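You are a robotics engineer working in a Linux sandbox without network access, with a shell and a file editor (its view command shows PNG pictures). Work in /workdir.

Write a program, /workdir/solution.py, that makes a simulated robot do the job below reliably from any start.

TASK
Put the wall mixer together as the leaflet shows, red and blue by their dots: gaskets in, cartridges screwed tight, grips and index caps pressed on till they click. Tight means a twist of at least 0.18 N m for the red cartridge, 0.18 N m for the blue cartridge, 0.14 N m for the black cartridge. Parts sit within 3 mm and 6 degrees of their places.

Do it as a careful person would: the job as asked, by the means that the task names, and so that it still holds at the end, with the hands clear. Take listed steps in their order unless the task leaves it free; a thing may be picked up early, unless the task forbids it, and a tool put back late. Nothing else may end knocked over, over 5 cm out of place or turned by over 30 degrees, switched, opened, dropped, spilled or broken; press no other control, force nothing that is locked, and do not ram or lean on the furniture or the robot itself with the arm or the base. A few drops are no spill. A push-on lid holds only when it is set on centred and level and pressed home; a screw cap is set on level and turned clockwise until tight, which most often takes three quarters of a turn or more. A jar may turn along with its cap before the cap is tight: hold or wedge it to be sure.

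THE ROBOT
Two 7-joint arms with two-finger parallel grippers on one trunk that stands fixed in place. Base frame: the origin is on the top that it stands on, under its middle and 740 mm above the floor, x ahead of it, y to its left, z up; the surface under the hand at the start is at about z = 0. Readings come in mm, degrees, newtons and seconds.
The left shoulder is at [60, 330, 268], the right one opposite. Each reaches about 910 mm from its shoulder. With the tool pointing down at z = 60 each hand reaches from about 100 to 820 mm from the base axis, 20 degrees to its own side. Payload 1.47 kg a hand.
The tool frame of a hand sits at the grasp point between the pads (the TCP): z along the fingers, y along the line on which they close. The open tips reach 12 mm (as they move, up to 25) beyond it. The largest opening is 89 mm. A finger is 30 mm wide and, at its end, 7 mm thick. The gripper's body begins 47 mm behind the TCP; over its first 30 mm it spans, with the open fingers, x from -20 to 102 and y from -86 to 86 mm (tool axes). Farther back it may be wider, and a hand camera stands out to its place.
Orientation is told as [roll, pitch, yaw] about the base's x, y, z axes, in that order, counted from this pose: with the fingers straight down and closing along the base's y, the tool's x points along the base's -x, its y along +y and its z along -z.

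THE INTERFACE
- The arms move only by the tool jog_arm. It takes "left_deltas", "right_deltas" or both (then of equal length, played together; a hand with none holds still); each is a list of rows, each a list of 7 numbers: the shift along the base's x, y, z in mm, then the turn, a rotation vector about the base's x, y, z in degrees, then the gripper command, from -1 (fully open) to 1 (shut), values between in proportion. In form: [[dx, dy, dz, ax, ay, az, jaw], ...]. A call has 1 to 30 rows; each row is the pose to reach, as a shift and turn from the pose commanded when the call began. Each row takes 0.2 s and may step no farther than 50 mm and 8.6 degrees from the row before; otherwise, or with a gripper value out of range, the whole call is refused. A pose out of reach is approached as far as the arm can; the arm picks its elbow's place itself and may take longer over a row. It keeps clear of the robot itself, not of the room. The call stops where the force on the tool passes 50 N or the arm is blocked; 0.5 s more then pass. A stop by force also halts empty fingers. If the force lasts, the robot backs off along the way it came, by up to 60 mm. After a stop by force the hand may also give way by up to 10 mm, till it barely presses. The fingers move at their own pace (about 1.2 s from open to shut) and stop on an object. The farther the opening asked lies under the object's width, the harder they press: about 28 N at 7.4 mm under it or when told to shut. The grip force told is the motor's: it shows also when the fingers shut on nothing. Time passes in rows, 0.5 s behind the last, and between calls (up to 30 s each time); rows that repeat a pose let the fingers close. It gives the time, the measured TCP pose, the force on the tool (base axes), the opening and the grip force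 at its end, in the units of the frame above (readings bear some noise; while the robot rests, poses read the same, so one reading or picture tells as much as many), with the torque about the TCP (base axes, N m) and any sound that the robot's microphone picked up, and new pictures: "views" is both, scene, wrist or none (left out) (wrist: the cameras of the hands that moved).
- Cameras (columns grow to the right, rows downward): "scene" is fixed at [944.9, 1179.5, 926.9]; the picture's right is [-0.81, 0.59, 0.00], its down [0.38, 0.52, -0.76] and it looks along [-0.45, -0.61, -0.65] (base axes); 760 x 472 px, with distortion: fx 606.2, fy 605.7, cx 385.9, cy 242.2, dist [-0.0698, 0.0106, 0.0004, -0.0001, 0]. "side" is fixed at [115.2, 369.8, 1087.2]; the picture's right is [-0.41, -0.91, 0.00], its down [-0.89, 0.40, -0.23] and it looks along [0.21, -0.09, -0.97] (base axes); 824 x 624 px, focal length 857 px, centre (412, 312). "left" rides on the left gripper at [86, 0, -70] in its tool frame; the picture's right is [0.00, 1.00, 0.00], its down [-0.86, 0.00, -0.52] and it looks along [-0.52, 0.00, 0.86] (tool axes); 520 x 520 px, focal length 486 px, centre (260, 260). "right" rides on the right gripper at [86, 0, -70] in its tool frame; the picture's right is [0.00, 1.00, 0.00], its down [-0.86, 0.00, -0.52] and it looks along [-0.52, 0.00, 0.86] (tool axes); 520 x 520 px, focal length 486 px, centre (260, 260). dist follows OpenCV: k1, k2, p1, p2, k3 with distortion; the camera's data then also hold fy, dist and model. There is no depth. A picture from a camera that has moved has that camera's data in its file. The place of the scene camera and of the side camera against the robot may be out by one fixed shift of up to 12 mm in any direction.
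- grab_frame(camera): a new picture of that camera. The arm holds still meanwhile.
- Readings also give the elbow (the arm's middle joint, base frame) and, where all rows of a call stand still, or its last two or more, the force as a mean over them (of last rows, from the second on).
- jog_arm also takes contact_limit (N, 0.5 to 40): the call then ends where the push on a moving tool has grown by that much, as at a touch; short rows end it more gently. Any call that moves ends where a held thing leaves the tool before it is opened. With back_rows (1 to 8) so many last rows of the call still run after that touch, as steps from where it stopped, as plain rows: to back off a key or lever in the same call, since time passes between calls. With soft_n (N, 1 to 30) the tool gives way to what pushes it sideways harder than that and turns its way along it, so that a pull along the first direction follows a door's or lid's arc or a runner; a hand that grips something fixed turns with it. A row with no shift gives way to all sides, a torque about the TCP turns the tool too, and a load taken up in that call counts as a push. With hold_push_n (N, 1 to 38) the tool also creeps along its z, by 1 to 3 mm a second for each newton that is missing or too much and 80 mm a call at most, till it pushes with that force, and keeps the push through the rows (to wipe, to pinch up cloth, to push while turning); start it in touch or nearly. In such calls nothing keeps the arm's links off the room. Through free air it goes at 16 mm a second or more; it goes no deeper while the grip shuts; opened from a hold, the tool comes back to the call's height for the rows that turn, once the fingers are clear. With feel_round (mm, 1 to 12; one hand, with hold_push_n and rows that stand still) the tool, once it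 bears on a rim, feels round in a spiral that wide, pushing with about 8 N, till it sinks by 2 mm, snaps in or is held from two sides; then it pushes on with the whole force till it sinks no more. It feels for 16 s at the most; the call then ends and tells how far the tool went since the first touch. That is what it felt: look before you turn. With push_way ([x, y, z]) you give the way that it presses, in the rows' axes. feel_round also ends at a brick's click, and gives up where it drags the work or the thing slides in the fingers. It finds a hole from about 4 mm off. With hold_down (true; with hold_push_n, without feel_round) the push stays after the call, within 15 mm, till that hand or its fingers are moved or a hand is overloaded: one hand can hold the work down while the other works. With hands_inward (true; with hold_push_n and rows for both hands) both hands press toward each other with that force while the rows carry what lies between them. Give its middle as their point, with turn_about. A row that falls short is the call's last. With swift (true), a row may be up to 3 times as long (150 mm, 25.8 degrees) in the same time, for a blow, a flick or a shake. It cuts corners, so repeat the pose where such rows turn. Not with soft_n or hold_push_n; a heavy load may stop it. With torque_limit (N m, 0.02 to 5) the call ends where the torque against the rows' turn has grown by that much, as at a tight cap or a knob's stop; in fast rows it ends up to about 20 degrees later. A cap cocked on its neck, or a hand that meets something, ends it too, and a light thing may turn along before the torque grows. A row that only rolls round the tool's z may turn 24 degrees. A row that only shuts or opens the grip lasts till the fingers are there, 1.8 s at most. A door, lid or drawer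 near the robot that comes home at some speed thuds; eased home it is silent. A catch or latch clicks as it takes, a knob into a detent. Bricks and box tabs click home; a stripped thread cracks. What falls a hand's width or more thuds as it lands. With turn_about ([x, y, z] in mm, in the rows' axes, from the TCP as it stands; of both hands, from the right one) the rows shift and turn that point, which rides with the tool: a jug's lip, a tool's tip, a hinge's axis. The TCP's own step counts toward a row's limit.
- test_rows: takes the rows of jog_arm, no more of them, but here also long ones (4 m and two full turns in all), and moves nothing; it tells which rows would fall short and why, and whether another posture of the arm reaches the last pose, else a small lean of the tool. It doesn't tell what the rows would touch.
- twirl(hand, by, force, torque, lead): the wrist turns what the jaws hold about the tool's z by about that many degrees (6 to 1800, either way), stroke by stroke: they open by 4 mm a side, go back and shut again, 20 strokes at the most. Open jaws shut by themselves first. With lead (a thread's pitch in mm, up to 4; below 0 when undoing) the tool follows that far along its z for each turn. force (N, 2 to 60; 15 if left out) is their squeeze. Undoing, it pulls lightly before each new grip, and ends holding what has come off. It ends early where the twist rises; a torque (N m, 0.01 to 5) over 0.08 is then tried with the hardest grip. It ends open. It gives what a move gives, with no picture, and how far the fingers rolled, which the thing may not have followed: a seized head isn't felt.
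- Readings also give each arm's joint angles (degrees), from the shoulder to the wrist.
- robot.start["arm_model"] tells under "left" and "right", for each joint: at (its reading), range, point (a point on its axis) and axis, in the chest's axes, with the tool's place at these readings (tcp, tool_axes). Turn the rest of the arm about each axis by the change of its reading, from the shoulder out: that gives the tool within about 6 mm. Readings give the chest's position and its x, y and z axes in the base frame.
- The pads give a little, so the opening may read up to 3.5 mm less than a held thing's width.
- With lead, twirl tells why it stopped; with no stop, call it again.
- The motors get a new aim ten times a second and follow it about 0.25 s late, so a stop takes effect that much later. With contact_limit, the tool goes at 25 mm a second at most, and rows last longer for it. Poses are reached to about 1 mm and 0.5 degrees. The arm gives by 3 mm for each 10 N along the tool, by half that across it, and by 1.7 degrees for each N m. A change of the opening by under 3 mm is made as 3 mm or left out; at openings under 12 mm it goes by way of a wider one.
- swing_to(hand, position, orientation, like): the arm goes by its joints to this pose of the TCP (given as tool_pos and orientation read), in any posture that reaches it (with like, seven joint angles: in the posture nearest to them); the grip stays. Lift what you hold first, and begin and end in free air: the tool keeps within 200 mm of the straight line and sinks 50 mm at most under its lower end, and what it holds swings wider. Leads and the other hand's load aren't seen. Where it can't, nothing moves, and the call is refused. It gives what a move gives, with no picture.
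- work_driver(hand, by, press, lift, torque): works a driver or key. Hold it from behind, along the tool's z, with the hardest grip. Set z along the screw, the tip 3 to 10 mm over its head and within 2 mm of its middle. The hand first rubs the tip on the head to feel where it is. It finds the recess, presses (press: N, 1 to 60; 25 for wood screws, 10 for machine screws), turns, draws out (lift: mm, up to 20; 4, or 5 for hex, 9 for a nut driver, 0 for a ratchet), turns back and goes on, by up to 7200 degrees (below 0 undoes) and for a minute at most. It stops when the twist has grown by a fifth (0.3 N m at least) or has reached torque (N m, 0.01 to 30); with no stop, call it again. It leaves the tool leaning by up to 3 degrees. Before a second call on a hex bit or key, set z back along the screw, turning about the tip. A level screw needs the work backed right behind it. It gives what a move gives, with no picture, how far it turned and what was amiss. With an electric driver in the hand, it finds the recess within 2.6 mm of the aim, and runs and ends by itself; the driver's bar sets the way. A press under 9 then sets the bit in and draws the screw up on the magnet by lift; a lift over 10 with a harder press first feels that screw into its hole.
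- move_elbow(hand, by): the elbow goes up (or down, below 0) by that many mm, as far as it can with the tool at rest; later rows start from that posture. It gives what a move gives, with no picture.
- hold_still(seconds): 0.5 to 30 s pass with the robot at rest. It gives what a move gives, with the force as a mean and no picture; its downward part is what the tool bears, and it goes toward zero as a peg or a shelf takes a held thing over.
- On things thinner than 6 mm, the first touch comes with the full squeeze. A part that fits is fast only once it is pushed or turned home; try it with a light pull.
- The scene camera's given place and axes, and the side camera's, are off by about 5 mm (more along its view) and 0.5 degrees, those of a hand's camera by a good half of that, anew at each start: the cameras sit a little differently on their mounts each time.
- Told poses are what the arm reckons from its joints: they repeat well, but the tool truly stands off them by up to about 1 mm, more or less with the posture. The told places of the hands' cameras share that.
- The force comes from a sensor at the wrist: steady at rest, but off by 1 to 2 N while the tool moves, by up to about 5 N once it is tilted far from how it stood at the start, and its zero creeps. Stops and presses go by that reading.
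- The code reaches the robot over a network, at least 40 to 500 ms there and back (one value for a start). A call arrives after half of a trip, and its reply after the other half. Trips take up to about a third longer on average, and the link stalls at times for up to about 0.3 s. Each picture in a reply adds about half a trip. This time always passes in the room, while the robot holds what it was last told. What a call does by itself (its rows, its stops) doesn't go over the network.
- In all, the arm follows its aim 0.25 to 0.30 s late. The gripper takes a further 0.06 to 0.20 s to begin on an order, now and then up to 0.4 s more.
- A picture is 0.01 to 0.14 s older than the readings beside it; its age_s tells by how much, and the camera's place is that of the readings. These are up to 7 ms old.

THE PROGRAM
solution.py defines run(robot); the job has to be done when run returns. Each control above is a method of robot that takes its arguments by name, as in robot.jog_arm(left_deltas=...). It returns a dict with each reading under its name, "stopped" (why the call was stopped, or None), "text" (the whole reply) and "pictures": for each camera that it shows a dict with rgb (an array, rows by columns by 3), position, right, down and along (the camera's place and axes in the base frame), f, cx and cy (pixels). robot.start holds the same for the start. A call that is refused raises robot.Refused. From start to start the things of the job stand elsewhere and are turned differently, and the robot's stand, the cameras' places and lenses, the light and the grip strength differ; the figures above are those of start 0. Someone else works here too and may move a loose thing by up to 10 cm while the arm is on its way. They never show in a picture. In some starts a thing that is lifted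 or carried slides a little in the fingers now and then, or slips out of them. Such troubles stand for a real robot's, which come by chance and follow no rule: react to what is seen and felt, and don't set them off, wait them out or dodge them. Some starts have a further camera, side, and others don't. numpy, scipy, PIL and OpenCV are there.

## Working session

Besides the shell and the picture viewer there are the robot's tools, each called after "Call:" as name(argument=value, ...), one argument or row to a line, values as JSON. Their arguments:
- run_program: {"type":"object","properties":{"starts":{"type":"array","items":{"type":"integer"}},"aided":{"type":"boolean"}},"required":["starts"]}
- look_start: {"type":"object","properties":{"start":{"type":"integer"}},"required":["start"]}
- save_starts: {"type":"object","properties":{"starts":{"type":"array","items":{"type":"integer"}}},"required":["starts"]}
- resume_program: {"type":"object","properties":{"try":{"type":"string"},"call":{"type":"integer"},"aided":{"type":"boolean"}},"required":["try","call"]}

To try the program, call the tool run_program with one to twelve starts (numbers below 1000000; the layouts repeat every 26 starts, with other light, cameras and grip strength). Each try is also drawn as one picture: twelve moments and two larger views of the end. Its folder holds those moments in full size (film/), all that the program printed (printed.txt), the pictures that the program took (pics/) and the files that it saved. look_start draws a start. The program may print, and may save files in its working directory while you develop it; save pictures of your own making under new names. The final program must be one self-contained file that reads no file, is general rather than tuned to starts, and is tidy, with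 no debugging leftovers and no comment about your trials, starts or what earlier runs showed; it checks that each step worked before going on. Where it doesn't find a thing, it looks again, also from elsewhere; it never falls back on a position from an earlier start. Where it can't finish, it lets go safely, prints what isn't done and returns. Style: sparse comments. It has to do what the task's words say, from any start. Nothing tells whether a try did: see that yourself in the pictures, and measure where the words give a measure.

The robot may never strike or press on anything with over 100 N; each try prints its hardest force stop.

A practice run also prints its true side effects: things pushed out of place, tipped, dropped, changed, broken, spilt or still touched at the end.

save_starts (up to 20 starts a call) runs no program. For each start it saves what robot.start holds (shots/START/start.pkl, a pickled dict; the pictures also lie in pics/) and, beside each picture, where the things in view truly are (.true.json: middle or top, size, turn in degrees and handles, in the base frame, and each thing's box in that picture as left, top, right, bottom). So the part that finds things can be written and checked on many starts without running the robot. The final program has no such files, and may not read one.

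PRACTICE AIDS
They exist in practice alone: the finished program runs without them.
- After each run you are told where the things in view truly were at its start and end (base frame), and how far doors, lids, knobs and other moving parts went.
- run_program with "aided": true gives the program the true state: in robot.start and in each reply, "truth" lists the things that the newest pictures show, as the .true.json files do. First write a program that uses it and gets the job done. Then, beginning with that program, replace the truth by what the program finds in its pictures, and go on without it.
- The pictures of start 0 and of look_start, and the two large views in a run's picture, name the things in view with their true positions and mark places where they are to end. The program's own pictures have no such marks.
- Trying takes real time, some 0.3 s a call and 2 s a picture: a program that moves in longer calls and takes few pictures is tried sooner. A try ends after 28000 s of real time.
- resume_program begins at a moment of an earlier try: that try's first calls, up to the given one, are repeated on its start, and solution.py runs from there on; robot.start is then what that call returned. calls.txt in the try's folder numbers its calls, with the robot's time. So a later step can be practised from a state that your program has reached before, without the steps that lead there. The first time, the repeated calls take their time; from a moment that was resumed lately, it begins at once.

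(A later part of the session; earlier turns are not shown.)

Call:
run_program(
  starts=[2678,2688,2706,2708,2715,2716,2717,2718],
  aided=true,
)

```text
start 2678: the program ran to its end; ended at 1011 s after 369 calls; force stops 0; side effects: none; picture: runs/060_start2678/film.png
truly, at the start (base frame, mm): fibre gasket middle [406.0, 497.0, 20.0], turned -139.0 degrees; chrome sleeve middle [260.0, 297.0, 16.0], turned -178.0 degrees; fibre gasket middle [353.0, 452.0, 20.0], turned -139.0 degrees; chrome sleeve middle [233.0, -25.0, 16.0], turned -16.0 degrees; chrome sleeve middle [109.0, 13.0, 16.0], turned 147.0 degrees; red cartridge middle [511.0, 384.0, 13.0], turned -83.0 degrees; red banded grip middle [54.0, 178.0, 15.0], turned -73.0 degrees; red index cap middle [598.0, 659.0, 5.0], turned -50.0 degrees; blue cartridge middle [711.0, 387.0, 13.0], turned 91.0 degrees; blue banded grip middle [272.0, 60.0, 15.0], turned -170.0 degrees; blue index cap middle [664.0, 550.0, 5.0], turned -54.0 degrees; black cartridge middle [415.0, 433.0, 32.0], turned -105.0 degrees; black diverter grip middle [204.0, 100.0, 14.0], turned 55.0 degrees; wall mixer leaflet middle [520.0, 14.0, 133.0], turned -129.0 degrees; cartridge block middle [397.0, 455.0, 11.0], turned -139.0 degrees
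truly, at the end (base frame, mm): fibre gasket middle [334.0, 193.0, 98.0], turned -153.0 degrees; chrome sleeve middle [334.0, 193.0, 104.0], turned -178.0 degrees; fibre gasket middle [444.0, 303.0, 98.0], turned -169.0 degrees; chrome sleeve middle [444.0, 302.0, 104.0], turned 29.0 degrees; chrome sleeve middle [390.0, 248.0, 104.0], turned 177.0 degrees; red cartridge middle [444.0, 303.0, 112.0], turned 105.0 degrees; red banded grip middle [444.0, 303.0, 142.0], turned 31.0 degrees; red index cap middle [444.0, 303.0, 156.0], turned -32.0 degrees; blue cartridge middle [334.0, 192.0, 112.0], turned -62.0 degrees; blue banded grip middle [334.0, 192.0, 142.0], turned -154.0 degrees; blue index cap middle [334.0, 192.0, 156.0], turned -177.0 degrees; black cartridge middle [389.0, 247.0, 111.0], turned -120.0 degrees; black diverter grip middle [389.0, 247.0, 140.0], turned 69.0 degrees
                                                                                                                                                                                                                                                                                                                                                                                                                                                                                                                                                                                                                                                                                                                                                                                                                                                                                                                                                                                                                                                                                                                                                                                                                                                                                                                                                                                                                                                                                                                                                     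                                                                                                                                                                                                                                                                                                                                                                                                                                                                                                                                                                                                                                                                                                                                                                                                                                                                                                                                                                                                                       
SUMMARY t=1011 cpu=42

start 2688: the program ran to its end; ended at 1059 s after 414 calls; force stops 0; side effects: none; picture: runs/060_start2688/film.png
truly, at the start (base frame, mm): fibre gasket middle [428.0, 586.0, 20.0], turned -152.0 degrees; chrome sleeve middle [238.0, 388.0, 16.0], turned 179.0 degrees; fibre gasket middle [367.0, 553.0, 20.0], turned -152.0 degrees; chrome sleeve middle [194.0, 107.0, 16.0], turned 46.0 degrees; chrome sleeve middle [102.0, -25.0, 16.0], turned -162.0 degrees; red cartridge middle [371.0, 493.0, 32.0], turned -152.0 degrees; red banded grip middle [191.0, -86.0, 15.0], turned 10.0 degrees; red index cap middle [472.0, 733.0, 5.0], turned 39.0 degrees; blue cartridge middle [614.0, 510.0, 13.0], turned 41.0 degrees; blue banded grip middle [130.0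, 143.0, 15.0], turned -96.0 degrees; blue index cap middle [553.0, 630.0, 5.0], turned 132.0 degrees; black cartridge middle [454.0, 340.0, 13.0], turned 96.0 degrees; black diverter grip middle [265.0, -28.0, 14.0], turned -72.0 degrees; wall mixer leaflet middle [553.0, 121.0, 133.0], turned -121.0 degrees; cartridge block middle [410.0, 547.0, 11.0], turned -152.0 degrees
truly, at the end (base frame, mm): fibre gasket middle [373.0, 303.0, 98.0], turned 133.0 degrees; chrome sleeve middle [264.0, 192.0, 104.0], turned 134.0 degrees; fibre gasket middle [264.0, 192.0, 98.0], turned -167.0 degrees; chrome sleeve middle [319.0, 247.0, 104.0], turned 62.0 degrees; chrome sleeve middle [374.0, 302.0, 104.0], turned -132.0 degrees; red cartridge middle [373.0, 303.0, 112.0], turned -169.0 degrees; red banded grip middle [373.0, 303.0, 142.0], turned 70.0 degrees; red index cap middle [373.0, 303.0, 156.0], turned -67.0 degrees; blue cartridge middle [263.0, 192.0, 112.0], turned -96.0 degrees; blue banded grip middle [263.0, 192.0, 142.0], turned -96.0 degrees; blue index cap middle [263.0, 192.0, 156.0], turned 130.0 degrees; black cartridge middle [318.0, 247.0, 111.0], turned -60.0 degrees; black diverter grip middle [318.0, 247.0, 140.0], turned -56.0 degrees
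                                                                                                                                                                                                                                                                                                                                                                                                                                                                                                                                                                                                                                                                                                                                                                                                                                                                                                                                                                                                                                                                                                                                                                                                                                                                                                                                                                                                                                                                                                                                                                                                                                                                                                                                                                                                                                                                                                                                                                                                                                                                                                                                                                                                                                                                                                                                                                                                                                                                                                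                                                                            
SUMMARY t=1058 cpu=55

start 2706: the program ran to its end; ended at 1211 s after 446 calls; force stops 0; side effects: none; picture: runs/060_start2706/film.png
truly, at the start (base frame, mm): fibre gasket middle [660.0, -278.0, 20.0], turned 148.0 degrees; chrome sleeve middle [470.0, -167.0, 16.0], turned -6.0 degrees; fibre gasket middle [600.0, -241.0, 20.0], turned 148.0 degrees; chrome sleeve middle [405.0, 16.0, 16.0], turned -140.0 degrees; chrome sleeve middle [58.0, -176.0, 16.0], turned 146.0 degrees; red cartridge middle [544.0, -384.0, 15.0], turned -43.0 degrees; red banded grip middle [218.0, -83.0, 15.0], turned 124.0 degrees; red index cap middle [710.0, -480.0, 5.0], turned -38.0 degrees; blue cartridge middle [642.0, -523.0, 13.0], turned 177.0 degrees; blue banded grip middle [189.0, -277.0, 15.0], turned -25.0 degrees; blue index cap middle [666.0, -622.0, 5.0], turned 109.0 degrees; black cartridge middle [591.0, -428.0, 13.0], turned -10.0 degrees; black diverter grip middle [325.0, -86.0, 14.0], turned 172.0 degrees; wall mixer leaflet middle [316.0, -561.0, 133.0], turned 151.0 degrees; cartridge block middle [616.0, -282.0, 11.0], turned 148.0 degrees
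truly, at the end (base frame, mm): fibre gasket middle [445.0, -373.0, 98.0], turned 118.0 degrees; chrome sleeve middle [389.0, -317.0, 104.0], turned -51.0 degrees; fibre gasket middle [334.0, -263.0, 98.0], turned -167.0 degrees; chrome sleeve middle [334.0, -263.0, 104.0], turned -125.0 degrees; chrome sleeve middle [444.0, -374.0, 104.0], turned 41.0 degrees; red cartridge middle [444.0, -373.0, 112.0], turned -61.0 degrees; red banded grip middle [444.0, -373.0, 142.0], turned 4.0 degrees; red index cap middle [444.0, -373.0, 156.0], turned 21.0 degrees; blue cartridge middle [334.0, -263.0, 112.0], turned 58.0 degrees; blue banded grip middle [334.0, -263.0, 142.0], turned -11.0 degrees; blue index cap middle [334.0, -263.0, 156.0], turned 62.0 degrees; black cartridge middle [389.0, -318.0, 111.0], turned 58.0 degrees; black diverter grip middle [389.0, -318.0, 140.0], turned 142.0 degrees
                                                                                                                                                                                                                                                                                                                                                                                                                                                                                                                                                                                                                                                                                                                                                                                                                                                                                                                                                                                                                                                                                                                                                                                                                                                                                                                                                                                                                                                                                                                                                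                                                                                                                                                                                                                                                                                                                                                                                                                                                                                                                                                                                                                                                                                                                                                                                                                                                                                                                                                                                                                            
SUMMARY t=1211 cpu=86

start 2708: the program ran to its end; ended at 1172 s after 470 calls; force stops 0; side effects: none; picture: runs/060_start2708/film.png
truly, at the start (base frame, mm): fibre gasket middle [312.0, 550.0, 20.0], turned -130.0 degrees; chrome sleeve middle [143.0, 145.0, 16.0], turned -170.0 degrees; fibre gasket middle [268.0, 496.0, 20.0], turned -130.0 degrees; chrome sleeve middle [280.0, 79.0, 16.0], turned 15.0 degrees; chrome sleeve middle [35.0, 223.0, 16.0], turned -52.0 degrees; red cartridge middle [446.0, 404.0, 13.0], turned 114.0 degrees; red banded grip middle [148.0, -108.0, 15.0], turned 86.0 degrees; red index cap middle [415.0, 659.0, 5.0], turned 147.0 degrees; blue cartridge middle [553.0, 524.0, 13.0], turned -56.0 degrees; blue banded grip middle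 [76.0, 53.0, 15.0], turned -133.0 degrees; blue index cap middle [722.0, 475.0, 5.0], turned -144.0 degrees; black cartridge middle [332.0, 488.0, 32.0], turned -96.0 degrees; black diverter grip middle [300.0, -50.0, 14.0], turned 119.0 degrees; cartridge block middle [310.0, 506.0, 11.0], turned -130.0 degrees; wall mixer leaflet middle [589.0, 124.0, 133.0], turned -144.0 degrees
truly, at the end (base frame, mm): fibre gasket middle [374.0, 303.0, 98.0], turned -148.0 degrees; chrome sleeve middle [262.0, 193.0, 104.0], turned -170.0 degrees; fibre gasket middle [263.0, 193.0, 98.0], turned -127.0 degrees; chrome sleeve middle [374.0, 303.0, 104.0], turned 30.0 degrees; chrome sleeve middle [318.0, 248.0, 104.0], turned -78.0 degrees; red cartridge middle [373.0, 303.0, 112.0], turned -77.0 degrees; red banded grip middle [373.0, 303.0, 142.0], turned 132.0 degrees; red index cap middle [373.0, 303.0, 156.0], turned 71.0 degrees; blue cartridge middle [263.0, 192.0, 112.0], turned 119.0 degrees; blue banded grip middle [263.0, 192.0, 142.0], turned -133.0 degrees; blue index cap middle [263.0, 192.0, 156.0], turned 168.0 degrees; black cartridge middle [318.0, 247.0, 111.0], turned -104.0 degrees; black diverter grip middle [318.0, 247.0, 140.0], turned 172.0 degrees
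                                                                                                                                                                                                                                                                                                                                                                                                                                                                                                                                                                                                                                                                                                                                                                                                                                                                                                                                                                                                                                                                                                                                                                                                                                                                                                                                                                                                                                                                                                                                                                                                                                                                                                                                                                                                                                                                                                                                                                                                                                                                                                                                                                                                                                                                                                      
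SUMMARY t=1172 cpu=88 [sleeve black 0 #231] the fingers missed the sleeve | [sleeve black 3 #263] unconfirmed sleeve | [diverter grip black 0 #332] unconfirmed black diverter grip | [diverter grip black 1 #347] the part slipped out of the fingers | [grip blue 0 #386] unconfirmed grip

start 2715: the program ran to its end; ended at 1137 s after 397 calls; force stops 0; side effects: none; picture: runs/060_start2715/film.png
truly, at the start (base frame, mm): fibre gasket middle [504.0, 526.0, 20.0], turned -142.0 degrees; chrome sleeve middle [165.0, 254.0, 16.0], turned -105.0 degrees; fibre gasket middle [449.0, 483.0, 20.0], turned -142.0 degrees; chrome sleeve middle [217.0, 352.0, 16.0], turned -80.0 degrees; chrome sleeve middle [67.0, 159.0, 16.0], turned -81.0 degrees; red cartridge middle [614.0, 354.0, 13.0], turned 152.0 degrees; red banded grip middle [173.0, -14.0, 15.0], turned -108.0 degrees; red index cap middle [672.0, 660.0, 5.0], turned 164.0 degrees; blue cartridge middle [564.0, 613.0, 13.0], turned -148.0 degrees; blue banded grip middle [251.0, 126.0, 15.0], turned 98.0 degrees; blue index cap middle [661.0, 554.0, 5.0], turned 2.0 degrees; black cartridge middle [510.0, 461.0, 32.0], turned -108.0 degrees; black diverter grip middle [313.0, -86.0, 14.0], turned -91.0 degrees; wall mixer leaflet middle [590.0, 58.0, 133.0], turned -145.0 degrees; cartridge block middle [493.0, 484.0, 11.0], turned -142.0 degrees
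truly, at the end (base frame, mm): fibre gasket middle [444.0, 303.0, 98.0], turned 173.0 degrees; chrome sleeve middle [445.0, 302.0, 104.0], turned -120.0 degrees; fibre gasket middle [334.0, 193.0, 98.0], turned 158.0 degrees; chrome sleeve middle [333.0, 192.0, 104.0], turned -110.0 degrees; chrome sleeve middle [389.0, 247.0, 104.0], turned -36.0 degrees; red cartridge middle [444.0, 303.0, 112.0], turned -47.0 degrees; red banded grip middle [444.0, 303.0, 142.0], turned -64.0 degrees; red index cap middle [444.0, 303.0, 156.0], turned 59.0 degrees; blue cartridge middle [334.0, 192.0, 112.0], turned -1.0 degrees; blue banded grip middle [334.0, 192.0, 142.0], turned 114.0 degrees; blue index cap middle [334.0, 192.0, 156.0], turned -120.0 degrees; black cartridge middle [389.0, 247.0, 111.0], turned -120.0 degrees; black diverter grip middle [389.0, 247.0, 140.0], turned -76.0 degrees
                                                                                                                                                                                                                                                                                                                                                                                                                                                                                                                                                                                                                                                                                                                                                                                                                                                                                                                                                                                                                                                                                                                                                                                                                                                                                                                                                                                                                                                                                                                                                      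                                                                                                                                                                                                                                                                                                                                                                                                                                                                                                                                                                                                                                                                                                                                                                                                                                                                                                                                                                    
SUMMARY t=1137 cpu=55 [sleeve blue 0 #240] the fingers missed the sleeve

start 2716: the program ran to its end; ended at 1082 s after 351 calls; force stops 0; side effects: none; picture: runs/060_start2716/film.png
truly, at the start (base frame, mm): fibre gasket middle [492.0, 580.0, 20.0], turned -158.0 degrees; chrome sleeve middle [248.0, 349.0, 16.0], turned -34.0 degrees; fibre gasket middle [427.0, 554.0, 20.0], turned -158.0 degrees; chrome sleeve middle [226.0, 179.0, 16.0], turned 3.0 degrees; chrome sleeve middle [193.0, 273.0, 16.0], turned -122.0 degrees; red cartridge middle [590.0, 371.0, 13.0], turned -85.0 degrees; red banded grip middle [138.0, 86.0, 15.0], turned 128.0 degrees; red index cap middle [561.0, 665.0, 5.0], turned -47.0 degrees; blue cartridge middle [536.0, 539.0, 32.0], turned -141.0 degrees; blue banded grip middle [253.0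, 62.0, 15.0], turned -107.0 degrees; blue index cap middle [636.0, 465.0, 5.0], turned -57.0 degrees; black cartridge middle [480.0, 516.0, 32.0], turned -124.0 degrees; black diverter grip middle [209.0, -2.0, 14.0], turned 15.0 degrees; wall mixer leaflet middle [512.0, 40.0, 133.0], turned -145.0 degrees; cartridge block middle [469.0, 543.0, 11.0], turned -158.0 degrees
truly, at the end (base frame, mm): fibre gasket middle [444.0, 303.0, 98.0], turned -173.0 degrees; chrome sleeve middle [390.0, 247.0, 104.0], turned -64.0 degrees; fibre gasket middle [334.0, 192.0, 98.0], turned 173.0 degrees; chrome sleeve middle [334.0, 193.0, 104.0], turned 3.0 degrees; chrome sleeve middle [444.0, 303.0, 104.0], turned -166.0 degrees; red cartridge middle [444.0, 303.0, 112.0], turned 118.0 degrees; red banded grip middle [444.0, 303.0, 142.0], turned 157.0 degrees; red index cap middle [444.0, 303.0, 156.0], turned -46.0 degrees; blue cartridge middle [334.0, 192.0, 112.0], turned 134.0 degrees; blue banded grip middle [334.0, 192.0, 142.0], turned -62.0 degrees; blue index cap middle [334.0, 192.0, 156.0], turned -72.0 degrees; black cartridge middle [389.0, 247.0, 111.0], turned 176.0 degrees; black diverter grip middle [389.0, 247.0, 140.0], turned 46.0 degrees
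                                                                                                                                                                                                                                                                                                                                                                                                                                                                                                                                                                                                                                                                                                                                                                                                                                                                                                                                                                                                                                                                                                                                                                                                                                                                                                                                                                                                                                                                                                                                                                                                                                                                                                                                                                                                                                                                                                                                                                                                                                                                                                                                                                                                                                                                                                                                                                                                                                                                                                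                  
SUMMARY t=1081 cpu=42 [cartridge red 0 #102] the part slipped out of the fingers

start 2717: the program ran to its end; ended at 1559 s after 535 calls; force stops 0; side effects: none; picture: runs/060_start2717/film.png
truly, at the start (base frame, mm): fibre gasket middle [100.0, -123.0, 20.0], turned -64.0 degrees; chrome sleeve middle [182.0, -396.0, 16.0], turned 70.0 degrees; fibre gasket middle [130.0, -186.0, 20.0], turned -64.0 degrees; chrome sleeve middle [78.0, -466.0, 16.0], turned 85.0 degrees; chrome sleeve middle [87.0, -651.0, 16.0], turned 49.0 degrees; red cartridge middle [319.0, -172.0, 13.0], turned 37.0 degrees; red banded grip middle [247.0, -706.0, 15.0], turned 108.0 degrees; red index cap middle [249.0, 4.0, 5.0], turned 113.0 degrees; blue cartridge middle [269.0, -83.0, 13.0], turned 113.0 degrees; blue banded grip middle [194.0, -582.0, 15.0], turned -141.0 degrees; blue index cap middle [452.0, -19.0, 5.0], turned 13.0 degrees; black cartridge middle [184.0, -66.0, 13.0], turned 85.0 degrees; black diverter grip middle [357.0, -576.0, 14.0], turned 157.0 degrees; cartridge block middle [138.0, -144.0, 11.0], turned -64.0 degrees
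truly, at the end (base frame, mm): fibre gasket middle [300.0, -272.0, 98.0], turned -169.0 degrees; chrome sleeve middle [300.0, -272.0, 104.0], turned 56.0 degrees; fibre gasket middle [300.0, -428.0, 98.0], turned -93.0 degrees; chrome sleeve middle [301.0, -427.0, 104.0], turned 160.0 degrees; chrome sleeve middle [301.0, -349.0, 104.0], turned 64.0 degrees; red cartridge middle [300.0, -272.0, 112.0], turned -136.0 degrees; red banded grip middle [300.0, -272.0, 142.0], turned -163.0 degrees; red index cap middle [300.0, -272.0, 156.0], turned 36.0 degrees; blue cartridge middle [300.0, -428.0, 112.0], turned -92.0 degrees; blue banded grip middle [300.0, -428.0, 142.0], turned -110.0 degrees; blue index cap middle [300.0, -428.0, 156.0], turned -44.0 degrees; black cartridge middle [300.0, -350.0, 111.0], turned -90.0 degrees; black diverter grip middle [300.0, -350.0, 140.0], turned 156.0 degrees
                                                                                                                                                                                                                                                                                                                                                                                                                                                                                                                                                                                                                                                                                                                                                                                                                                                                                                                                                                                                                                                                                                                                                                                                                                                                                                                                                                                                                                                                                                                                          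                                                                                                                                                                                                                                                                                                                                                                                                                                                                                                                                                                                                                                                                                                                                                                                                       
SUMMARY t=1558 cpu=129 [cartridge red 0 #142] the part slipped out of the fingers | [cartridge red 2 #166] the part slipped out of the fingers | [cartridge blue 0 #312] the part slipped out of the fingers | [grip red 0 #417] unconfirmed grip

start 2718: the program ran to its end; ended at 1326 s after 477 calls; force stops 0; side effects: none; picture: runs/060_start2718/film.png
truly, at the start (base frame, mm): fibre gasket middle [528.0, 614.0, 20.0], turned -149.0 degrees; chrome sleeve middle [351.0, 417.0, 16.0], turned -25.0 degrees; fibre gasket middle [468.0, 578.0, 20.0], turned -149.0 degrees; chrome sleeve middle [211.0, 121.0, 16.0], turned 176.0 degrees; chrome sleeve middle [311.0, 29.0, 16.0], turned -110.0 degrees; red cartridge middle [577.0, 307.0, 13.0], turned 163.0 degrees; red banded grip middle [281.0, -70.0, 15.0], turned -4.0 degrees; red index cap middle [768.0, 652.0, 5.0], turned -24.0 degrees; blue cartridge middle [751.0, 418.0, 13.0], turned -41.0 degrees; blue banded grip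 middle [263.0, 197.0, 15.0], turned 145.0 degrees; blue index cap middle [697.0, 394.0, 5.0], turned 127.0 degrees; black cartridge middle [634.0, 498.0, 13.0], turned -36.0 degrees; black diverter grip middle [127.0, 238.0, 14.0], turned 70.0 degrees; wall mixer leaflet middle [641.0, 110.0, 133.0], turned -138.0 degrees; cartridge block middle [511.0, 573.0, 11.0], turned -149.0 degrees
truly, at the end (base frame, mm): fibre gasket middle [369.0, 228.0, 98.0], turned 137.0 degrees; chrome sleeve middle [480.0, 338.0, 104.0], turned -55.0 degrees; fibre gasket middle [479.0, 338.0, 98.0], turned -180.0 degrees; chrome sleeve middle [369.0, 227.0, 104.0], turned -154.0 degrees; chrome sleeve middle [424.0, 282.0, 104.0], turned -80.0 degrees; red cartridge middle [479.0, 338.0, 112.0], turned -17.0 degrees; red banded grip middle [479.0, 338.0, 142.0], turned 70.0 degrees; red index cap middle [479.0, 338.0, 156.0], turned -53.0 degrees; blue cartridge middle [369.0, 228.0, 112.0], turned 57.0 degrees; blue banded grip middle [369.0, 228.0, 141.0], turned 175.0 degrees; blue index cap middle [369.0, 228.0, 156.0], turned 156.0 degrees; black cartridge middle [424.0, 283.0, 111.0], turned 61.0 degrees; black diverter grip middle [424.0, 283.0, 140.0], turned 145.0 degrees
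                                                                                                                                                                                                                                                                                                                                                                                                                                                                                                                                                                                                                                                                                                                                                                                                                                                                                                                                                                                                                                                                                                                                                                                                                                                                                                                                                                                                                                                                                                                                                                                                                                                                                                                                                                                                                                                                                                                                                                                                                                                                                                                                                                                                                                                                                                                                                                                                                                                                                                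                         
SUMMARY t=1326 cpu=87 [sleeve black 0 #293] the fingers missed the sleeve
```

```bash
cd /workdir && grep -c "leant\|blocked" runs/060*/printed.txt; grep -h "CAL\|LEAFLET" runs/060*/printed.txt | cut -c1-200 | head -40; awk 'length>120{print FILENAME": "FNR}' src/*.py; wc -l src/*.py
```

```text
runs/060_start2678/printed.txt:0
runs/060_start2688/printed.txt:0
runs/060_start2706/printed.txt:0
runs/060_start2708/printed.txt:0
runs/060_start2715/printed.txt:0
runs/060_start2716/printed.txt:0
runs/060_start2717/printed.txt:0
runs/060_start2718/printed.txt:0
   LEAFLET [523.  13.   0.] -127.0
   CAL [ 0.7  6.4  5.6 -0.3  0.3 -0. ] [383.9 253.7   0. ] 0.27
   LEAFLET [519.  14.   0.] -129.7
   LEAFLET [547. 120.   0.] -120.8
   CAL [ 1.  -1.4  5.4  0.4  0.1  0. ] [312.5 253.3   0. ] 0.26
   LEAFLET [553. 122.   0.] -120.4
   CAL [-1.5 -1.4 -3.3  0.   0.2  0.1] [312.  253.5   0. ] 0.33
   LEAFLET [ 316. -561.    0.] 151.4
   CAL [-2.8 -0.9 -6.8  0.1  0.1  0.1] [ 394.7 -312.3    0. ] 0.27
   LEAFLET [ 318. -560.    0.] 151.1
   LEAFLET [588. 129.   0.] -144.0
   CAL [-1.8  1.9 -2.8 -0.1  0.2  0. ] [311.5 253.8   0. ] 0.39
   LEAFLET [586. 124.   0.] -144.6
   LEAFLET [589.  56.   0.] -145.1
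   CAL [-0.3  4.   5.4  0.1 -0.1  0. ] [382.3 254.5   0. ] 0.28
   LEAFLET [589.  61.   0.] -145.0
   LEAFLET [514.  40.   0.] -145.3
   CAL [-0.6  2.7  0.7  0.1  0.1 -0. ] [383.  253.3   0. ] 0.28
   LEAFLET [511.  39.   0.] -145.5
   LEAFLET [ 534. -383.    0.] -92.8
   CAL [ 0.3 -0.3 -1.7 -0.3 -0.2  0.2] [ 291.9 -349.8    0. ] 0.27
   LEAFLET [ 532. -383.    0.] -92.7
   LEAFLET [641. 121.   0.] -138.1
   CAL [ 0.5  3.5  3.4 -0.3  0.4 -0. ] [417.7 289.8   0. ] 0.32
   LEAFLET [638. 111.   0.] -137.4
    90 src/a_head.py
   101 src/b_arm.py
    52 src/c_space.py
   299 src/d_motion.py
   167 src/e_picture.py
   100 src/f_mixer.py
   259 src/f_parts.py
    64 src/f_things.py
    40 src/g_look.py
   225 src/h_table.py
   331 src/i_handle.py
   232 src/j_job.py
  1960 total
```

```bash
cd /workdir && cat build && ./build && cat src/a_head.py src/b_arm.py src/c_space.py && grep -n "truth" solution.py
```

```text
#!/bin/bash
cd /workdir; cat src/*.py "$@" > solution.py; python3 -m py_compile solution.py && wc -l solution.py
1960 solution.py
"""Assembles the wall mixer: gaskets, cartridges, sleeves, grips and index caps."""
import collections
import contextlib
import copy
import functools
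import heapq
import itertools
import math

import cv2
import numpy as np
from scipy.ndimage import maximum_filter
from scipy.optimize import least_squares
from scipy.spatial.transform import Rotation

X, Y, Z = np.eye(3)
DOWN = np.diag([-1.0, 1.0, -1.0])
HANDS = ("left", "right")
OPEN = 89.0


class Failed(Exception):
    """A step did not work out, but may be tried again."""


class Slipped(Failed):
    def __init__(self):
        super().__init__("the part slipped out of the fingers")


class Caught(Failed):
    """A part does not come off its place."""


class Lost(Exception):
    """The job cannot go on."""


# Geometry

def norm(v):
    return np.linalg.norm(v, axis=-1)


def unit(v):
    return v / np.maximum(norm(v), 1e-9)[..., None]


def turn(axis, degrees):
    return Rotation.from_rotvec(np.multiply.outer(degrees, axis), degrees=True).as_matrix()


def rotvec(R):
    return Rotation.from_matrix(R).as_rotvec(degrees=True)


def heading(v):
    return np.degrees(np.arctan2(v[..., 1], v[..., 0]))


def wrap(degrees, period=360.0):
    return (degrees + period / 2) % period - period / 2


def at_height(p, z):
    return np.array([p[0], p[1], z], float)


def pointing(yaw, tilt=0.0):
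    """Tool axes with the camera looking towards yaw; a positive tilt lifts the camera."""
    return turn(Z, yaw) @ turn(Y, tilt) @ DOWN


def frame_along(axis):
    side = unit(np.cross(axis, X if abs(axis[0]) < 0.8 else Y))
    return np.stack([np.cross(side, axis), side, axis], 1)


def grid(*axes):
    return np.stack(np.meshgrid(*axes, indexing="ij"), -1).reshape(-1, len(axes)).astype(float)


def ring(count):
    return turn(Z, np.arange(count) * 360 / count) @ X


def tip(width):
    """How far the fingertips reach beyond the TCP at this opening."""
    return np.sqrt(55.0 ** 2 - (width / 2 - 9.0) ** 2) - 30.04


# Arms and free space

def beads(a, b, radius, n):
    return np.c_[np.linspace(a, b, n), np.broadcast_to(radius, n)]


# Balls (x, y, z, radius) round each link of the upright right arm, measured from its shoulder.
LINK_BALLS = [
    np.vstack([beads([0, 0, -225], [0, 0, -60], 49, 5)]),
    np.vstack([beads([0, 0, 0], [0, 40, 0], 51, 2)]),
    np.vstack([beads([0, 72, 0], [0, 72, 120], 49, 4), beads([0, 0, 135], [0, 0, 190], 48, 2), [[0, 36, 130, 47]]]),
    np.vstack([beads([10, 0, 235], [52, 0, 293], 47, 3), [[52, -40, 293, 47]]]),
    np.vstack([beads([52, -66, 293], [-22, -60, 380], 46, 4), beads([-25, 0, 390], [-25, 0, 450], 45, 2)]),
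    np.vstack([beads([-25, 0, 490], [-25, -25, 520], 40, 2), beads([-25, -52, 550], [-25, -52, 635], 36, 3)]),
    np.vstack([beads([-25, 0, 635], [-105, 0, 615], 44, 3), beads([-101, 0, 660], [-101, 0, 700], 41, 2),
               [[-62, 0, 670, 40], [-25, 28, 635, 48]]]),
]
BODY_BALLS = np.vstack([
    beads([0, -10, -130], [0, 10, -130], 38, 2), beads([0, -22, -92], [0, 22, -92], 31, 3),
    beads([0, -29, -64], [0, 29, -64], 25, 3), beads([-39, 0, -106], [-39, 0, -94], 21, 2),
    beads([45, 0, -113], [65, 0, -101], 10, 2), beads([0, 48, -162], [0, -48, -162], 13, 2),
    [[87, 0, -85, 21], [0, 0, -160, 39]]])


def finger_balls(width):
    y, z = width / 2, tip(width)
    finger = np.vstack([
        beads([-11.5, y + 3.5, z - 3.5], [11.5, y + 3.5, z - 3.5], 3.6, 4),
        beads([-10, y + 5, z - 15], [10, y + 5, z - 15], [5, 8, 5], 3),
        beads([-10, y + 5, z - 28], [10, y + 5, z - 28], [5, 8, 5], 3),
        [[0, y + 9, z - 44, 14], [0, y + 23, z - 57, 11], [0, 1.34 * y + 34, 1.65 * z - 89, 11]]])
    return np.vstack([finger, finger * [1, -1, 1, 1]])


def hand_balls(width):
    """Balls round the gripper, in the tool frame."""
    return np.vstack([BODY_BALLS, finger_balls(width)])


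class Arm:
    """Kinematics of one arm, worked out for many postures at a time."""

    def __init__(self, model, chest, chest_axes):
        self.points = np.array(model["point"]) @ chest_axes + chest
        self.axes = unit(np.array(model["axis"]) @ chest_axes)
        self.low, self.high = np.array(model["range"]).T
        self.shoulder = self.points[0].copy()
        self.tcp = np.array(model["tcp"]) @ chest_axes + chest
        self.tool_axes = (np.array(model["tool_axes"]) @ chest_axes).T
        for i, angle in enumerate(model["at"]):
            R, p = turn(self.axes[i], -angle), self.points[i]
            self.points[i + 1:] = (self.points[i + 1:] - p) @ R.T + p
            self.axes[i + 1:] = self.axes[i + 1:] @ R.T
            self.tcp, self.tool_axes = R @ (self.tcp - p) + p, R @ self.tool_axes
        self.sense = np.sign(self.axes[0, 2])

    def links(self, Q):
        R, t = np.tile(np.eye(3), (len(Q), 1, 1)), np.zeros((len(Q), 3))
        frames = [(R, t)]
        for q, axis, point in zip(np.radians(Q).T[..., None, None], self.axes, self.points):
            K = np.cross(np.eye(3), axis)
            turned = R @ (np.eye(3) + np.sin(q) * K + (1 - np.cos(q)) * (K @ K))
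            R, t = turned, t + (R - turned) @ point
            frames.append((R, t))
        return frames

    def tool(self, frames):
        R, t = frames[-1]
        return R @ self.tcp + t, R @ self.tool_axes

    def solve(self, P, R, Q, rounds=25):
        """Postures near Q that put the tool at P, R, and which of them get there."""
        Q = np.array(Q, float)
        for _ in range(rounds):
            frames = self.links(Q)
            p, r = self.tool(frames)
            miss = np.c_[(P - p) / 300, np.radians(rotvec(R @ r.transpose(0, 2, 1)))]
            if norm(miss).max() < 1e-3:
                break
            axes = np.stack([f[0] @ a for f, a in zip(frames, self.axes)], 1)
            points = np.stack([f[0] @ c + f[1] for f, c in zip(frames, self.points)], 1)
            J = np.concatenate([np.cross(axes, p[:, None] - points) / 300, axes], 2)
            eased = J * np.clip(np.minimum(Q - self.low, self.high - Q) / 25 - 0.22, 0.02, 1)[..., None]
            step = eased @ np.linalg.solve(J.transpose(0, 2, 1) @ eased + 1e-3 * np.eye(6), miss[..., None])
            step = np.degrees(step[..., 0])
            step /= np.maximum(1, np.abs(step).max(1, keepdims=True) / 20)
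            Q = np.clip(Q + step, self.low + 6, self.high - 6)
        return Q, norm(miss) < 4e-3

    def balls(self, Q, hand):
        """Centres, radii and link numbers of the balls round the arm; the hand counts as link 7."""
        frames = self.links(Q)
        p, r = self.tool(frames)
        centres = [(b[:, :3] * [1, self.sense, 1] + self.shoulder) @ R.transpose(0, 2, 1) + t[:, None]
                   for b, (R, t) in zip(LINK_BALLS, frames)]
        centres.append(hand[:, :3] @ r.transpose(0, 2, 1) + p[:, None])
        groups = LINK_BALLS + [hand]
        return (np.concatenate(centres, 1), np.concatenate([b[:, 3] for b in groups]),
                np.repeat(np.arange(8), [len(b) for b in groups]))


def box(centre, R, size, margin):
    return np.asarray(centre, float), R, np.asarray(size) / 2, 0.0, margin


def cylinder(foot, axis, radius, height, margin):
    return foot + axis * height / 2, frame_along(axis), Z * height / 2, radius, margin


def distance_to(solid, points):
    centre, R, half, radius, margin = solid
    q = np.abs((points - centre) @ R) - half
    side = np.hypot(np.maximum(q[..., 0], 0), np.maximum(q[..., 1], 0)) - radius
    inside = np.minimum(np.maximum(side, q[..., 2]), 0)
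    return np.hypot(np.maximum(side, 0), np.maximum(q[..., 2], 0)) + inside - margin


class Space:
    """What the arms keep clear of: solids by name, a floor and a fence along the table's edges."""

    def __init__(self, arms):
        self.solids = {"pole": [box([-55, 0, 60], np.eye(3), [215, 96, 120], 8),
                                cylinder(np.array([-15.0, 0, 90]), unit(Z - X / 4), 40, 900, 15)],
                       "feet": [cylinder(at_height(arm.shoulder, 0), Z, 64, 11, 2) for arm in arms],
                       "plugs": [box(at_height(arm.shoulder - 70 * X, 45), np.eye(3), [70, 60, 70], 10)
                                 for arm in arms],
                       "guards": [box(at_height(arm.shoulder + 13 * X, 64), np.eye(3), np.zeros(3), 75)
                                  for arm in arms]}
        self.floor = 0.0
        self.fence = np.zeros((0, 3)), np.zeros(0)

    def but(self, skip):
        return [solid for thing, solids in self.solids.items() if thing not in skip for solid in solids]

    def distance(self, points, skip=()):
        """Distance to the nearest solid."""
        flat = points.reshape(-1, 3)
        low, high = flat.min(0, initial=9999), flat.max(0, initial=-9999)
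        nearest = np.full(len(flat), 200.0)
        for solid in self.but(skip):
            extent = norm(solid[2]) + solid[3] + 80
            if norm(np.clip(solid[0], low, high) - solid[0]) < extent:
                near = np.flatnonzero(flat[:, 2] < solid[0][2] + extent)
                nearest[near] = np.minimum(nearest[near], distance_to(solid, flat[near]))
        return nearest.reshape(points.shape[:-1])

    def gaps(self, centres, radii, skip=()):
        """Free room round each ball."""
        normals, offsets = self.fence
        fence = (offsets - centres @ normals.T).min(-1, initial=200.0)
        return np.minimum(np.minimum(self.distance(centres, skip), fence), centres[..., 2] - self.floor) - radii
```

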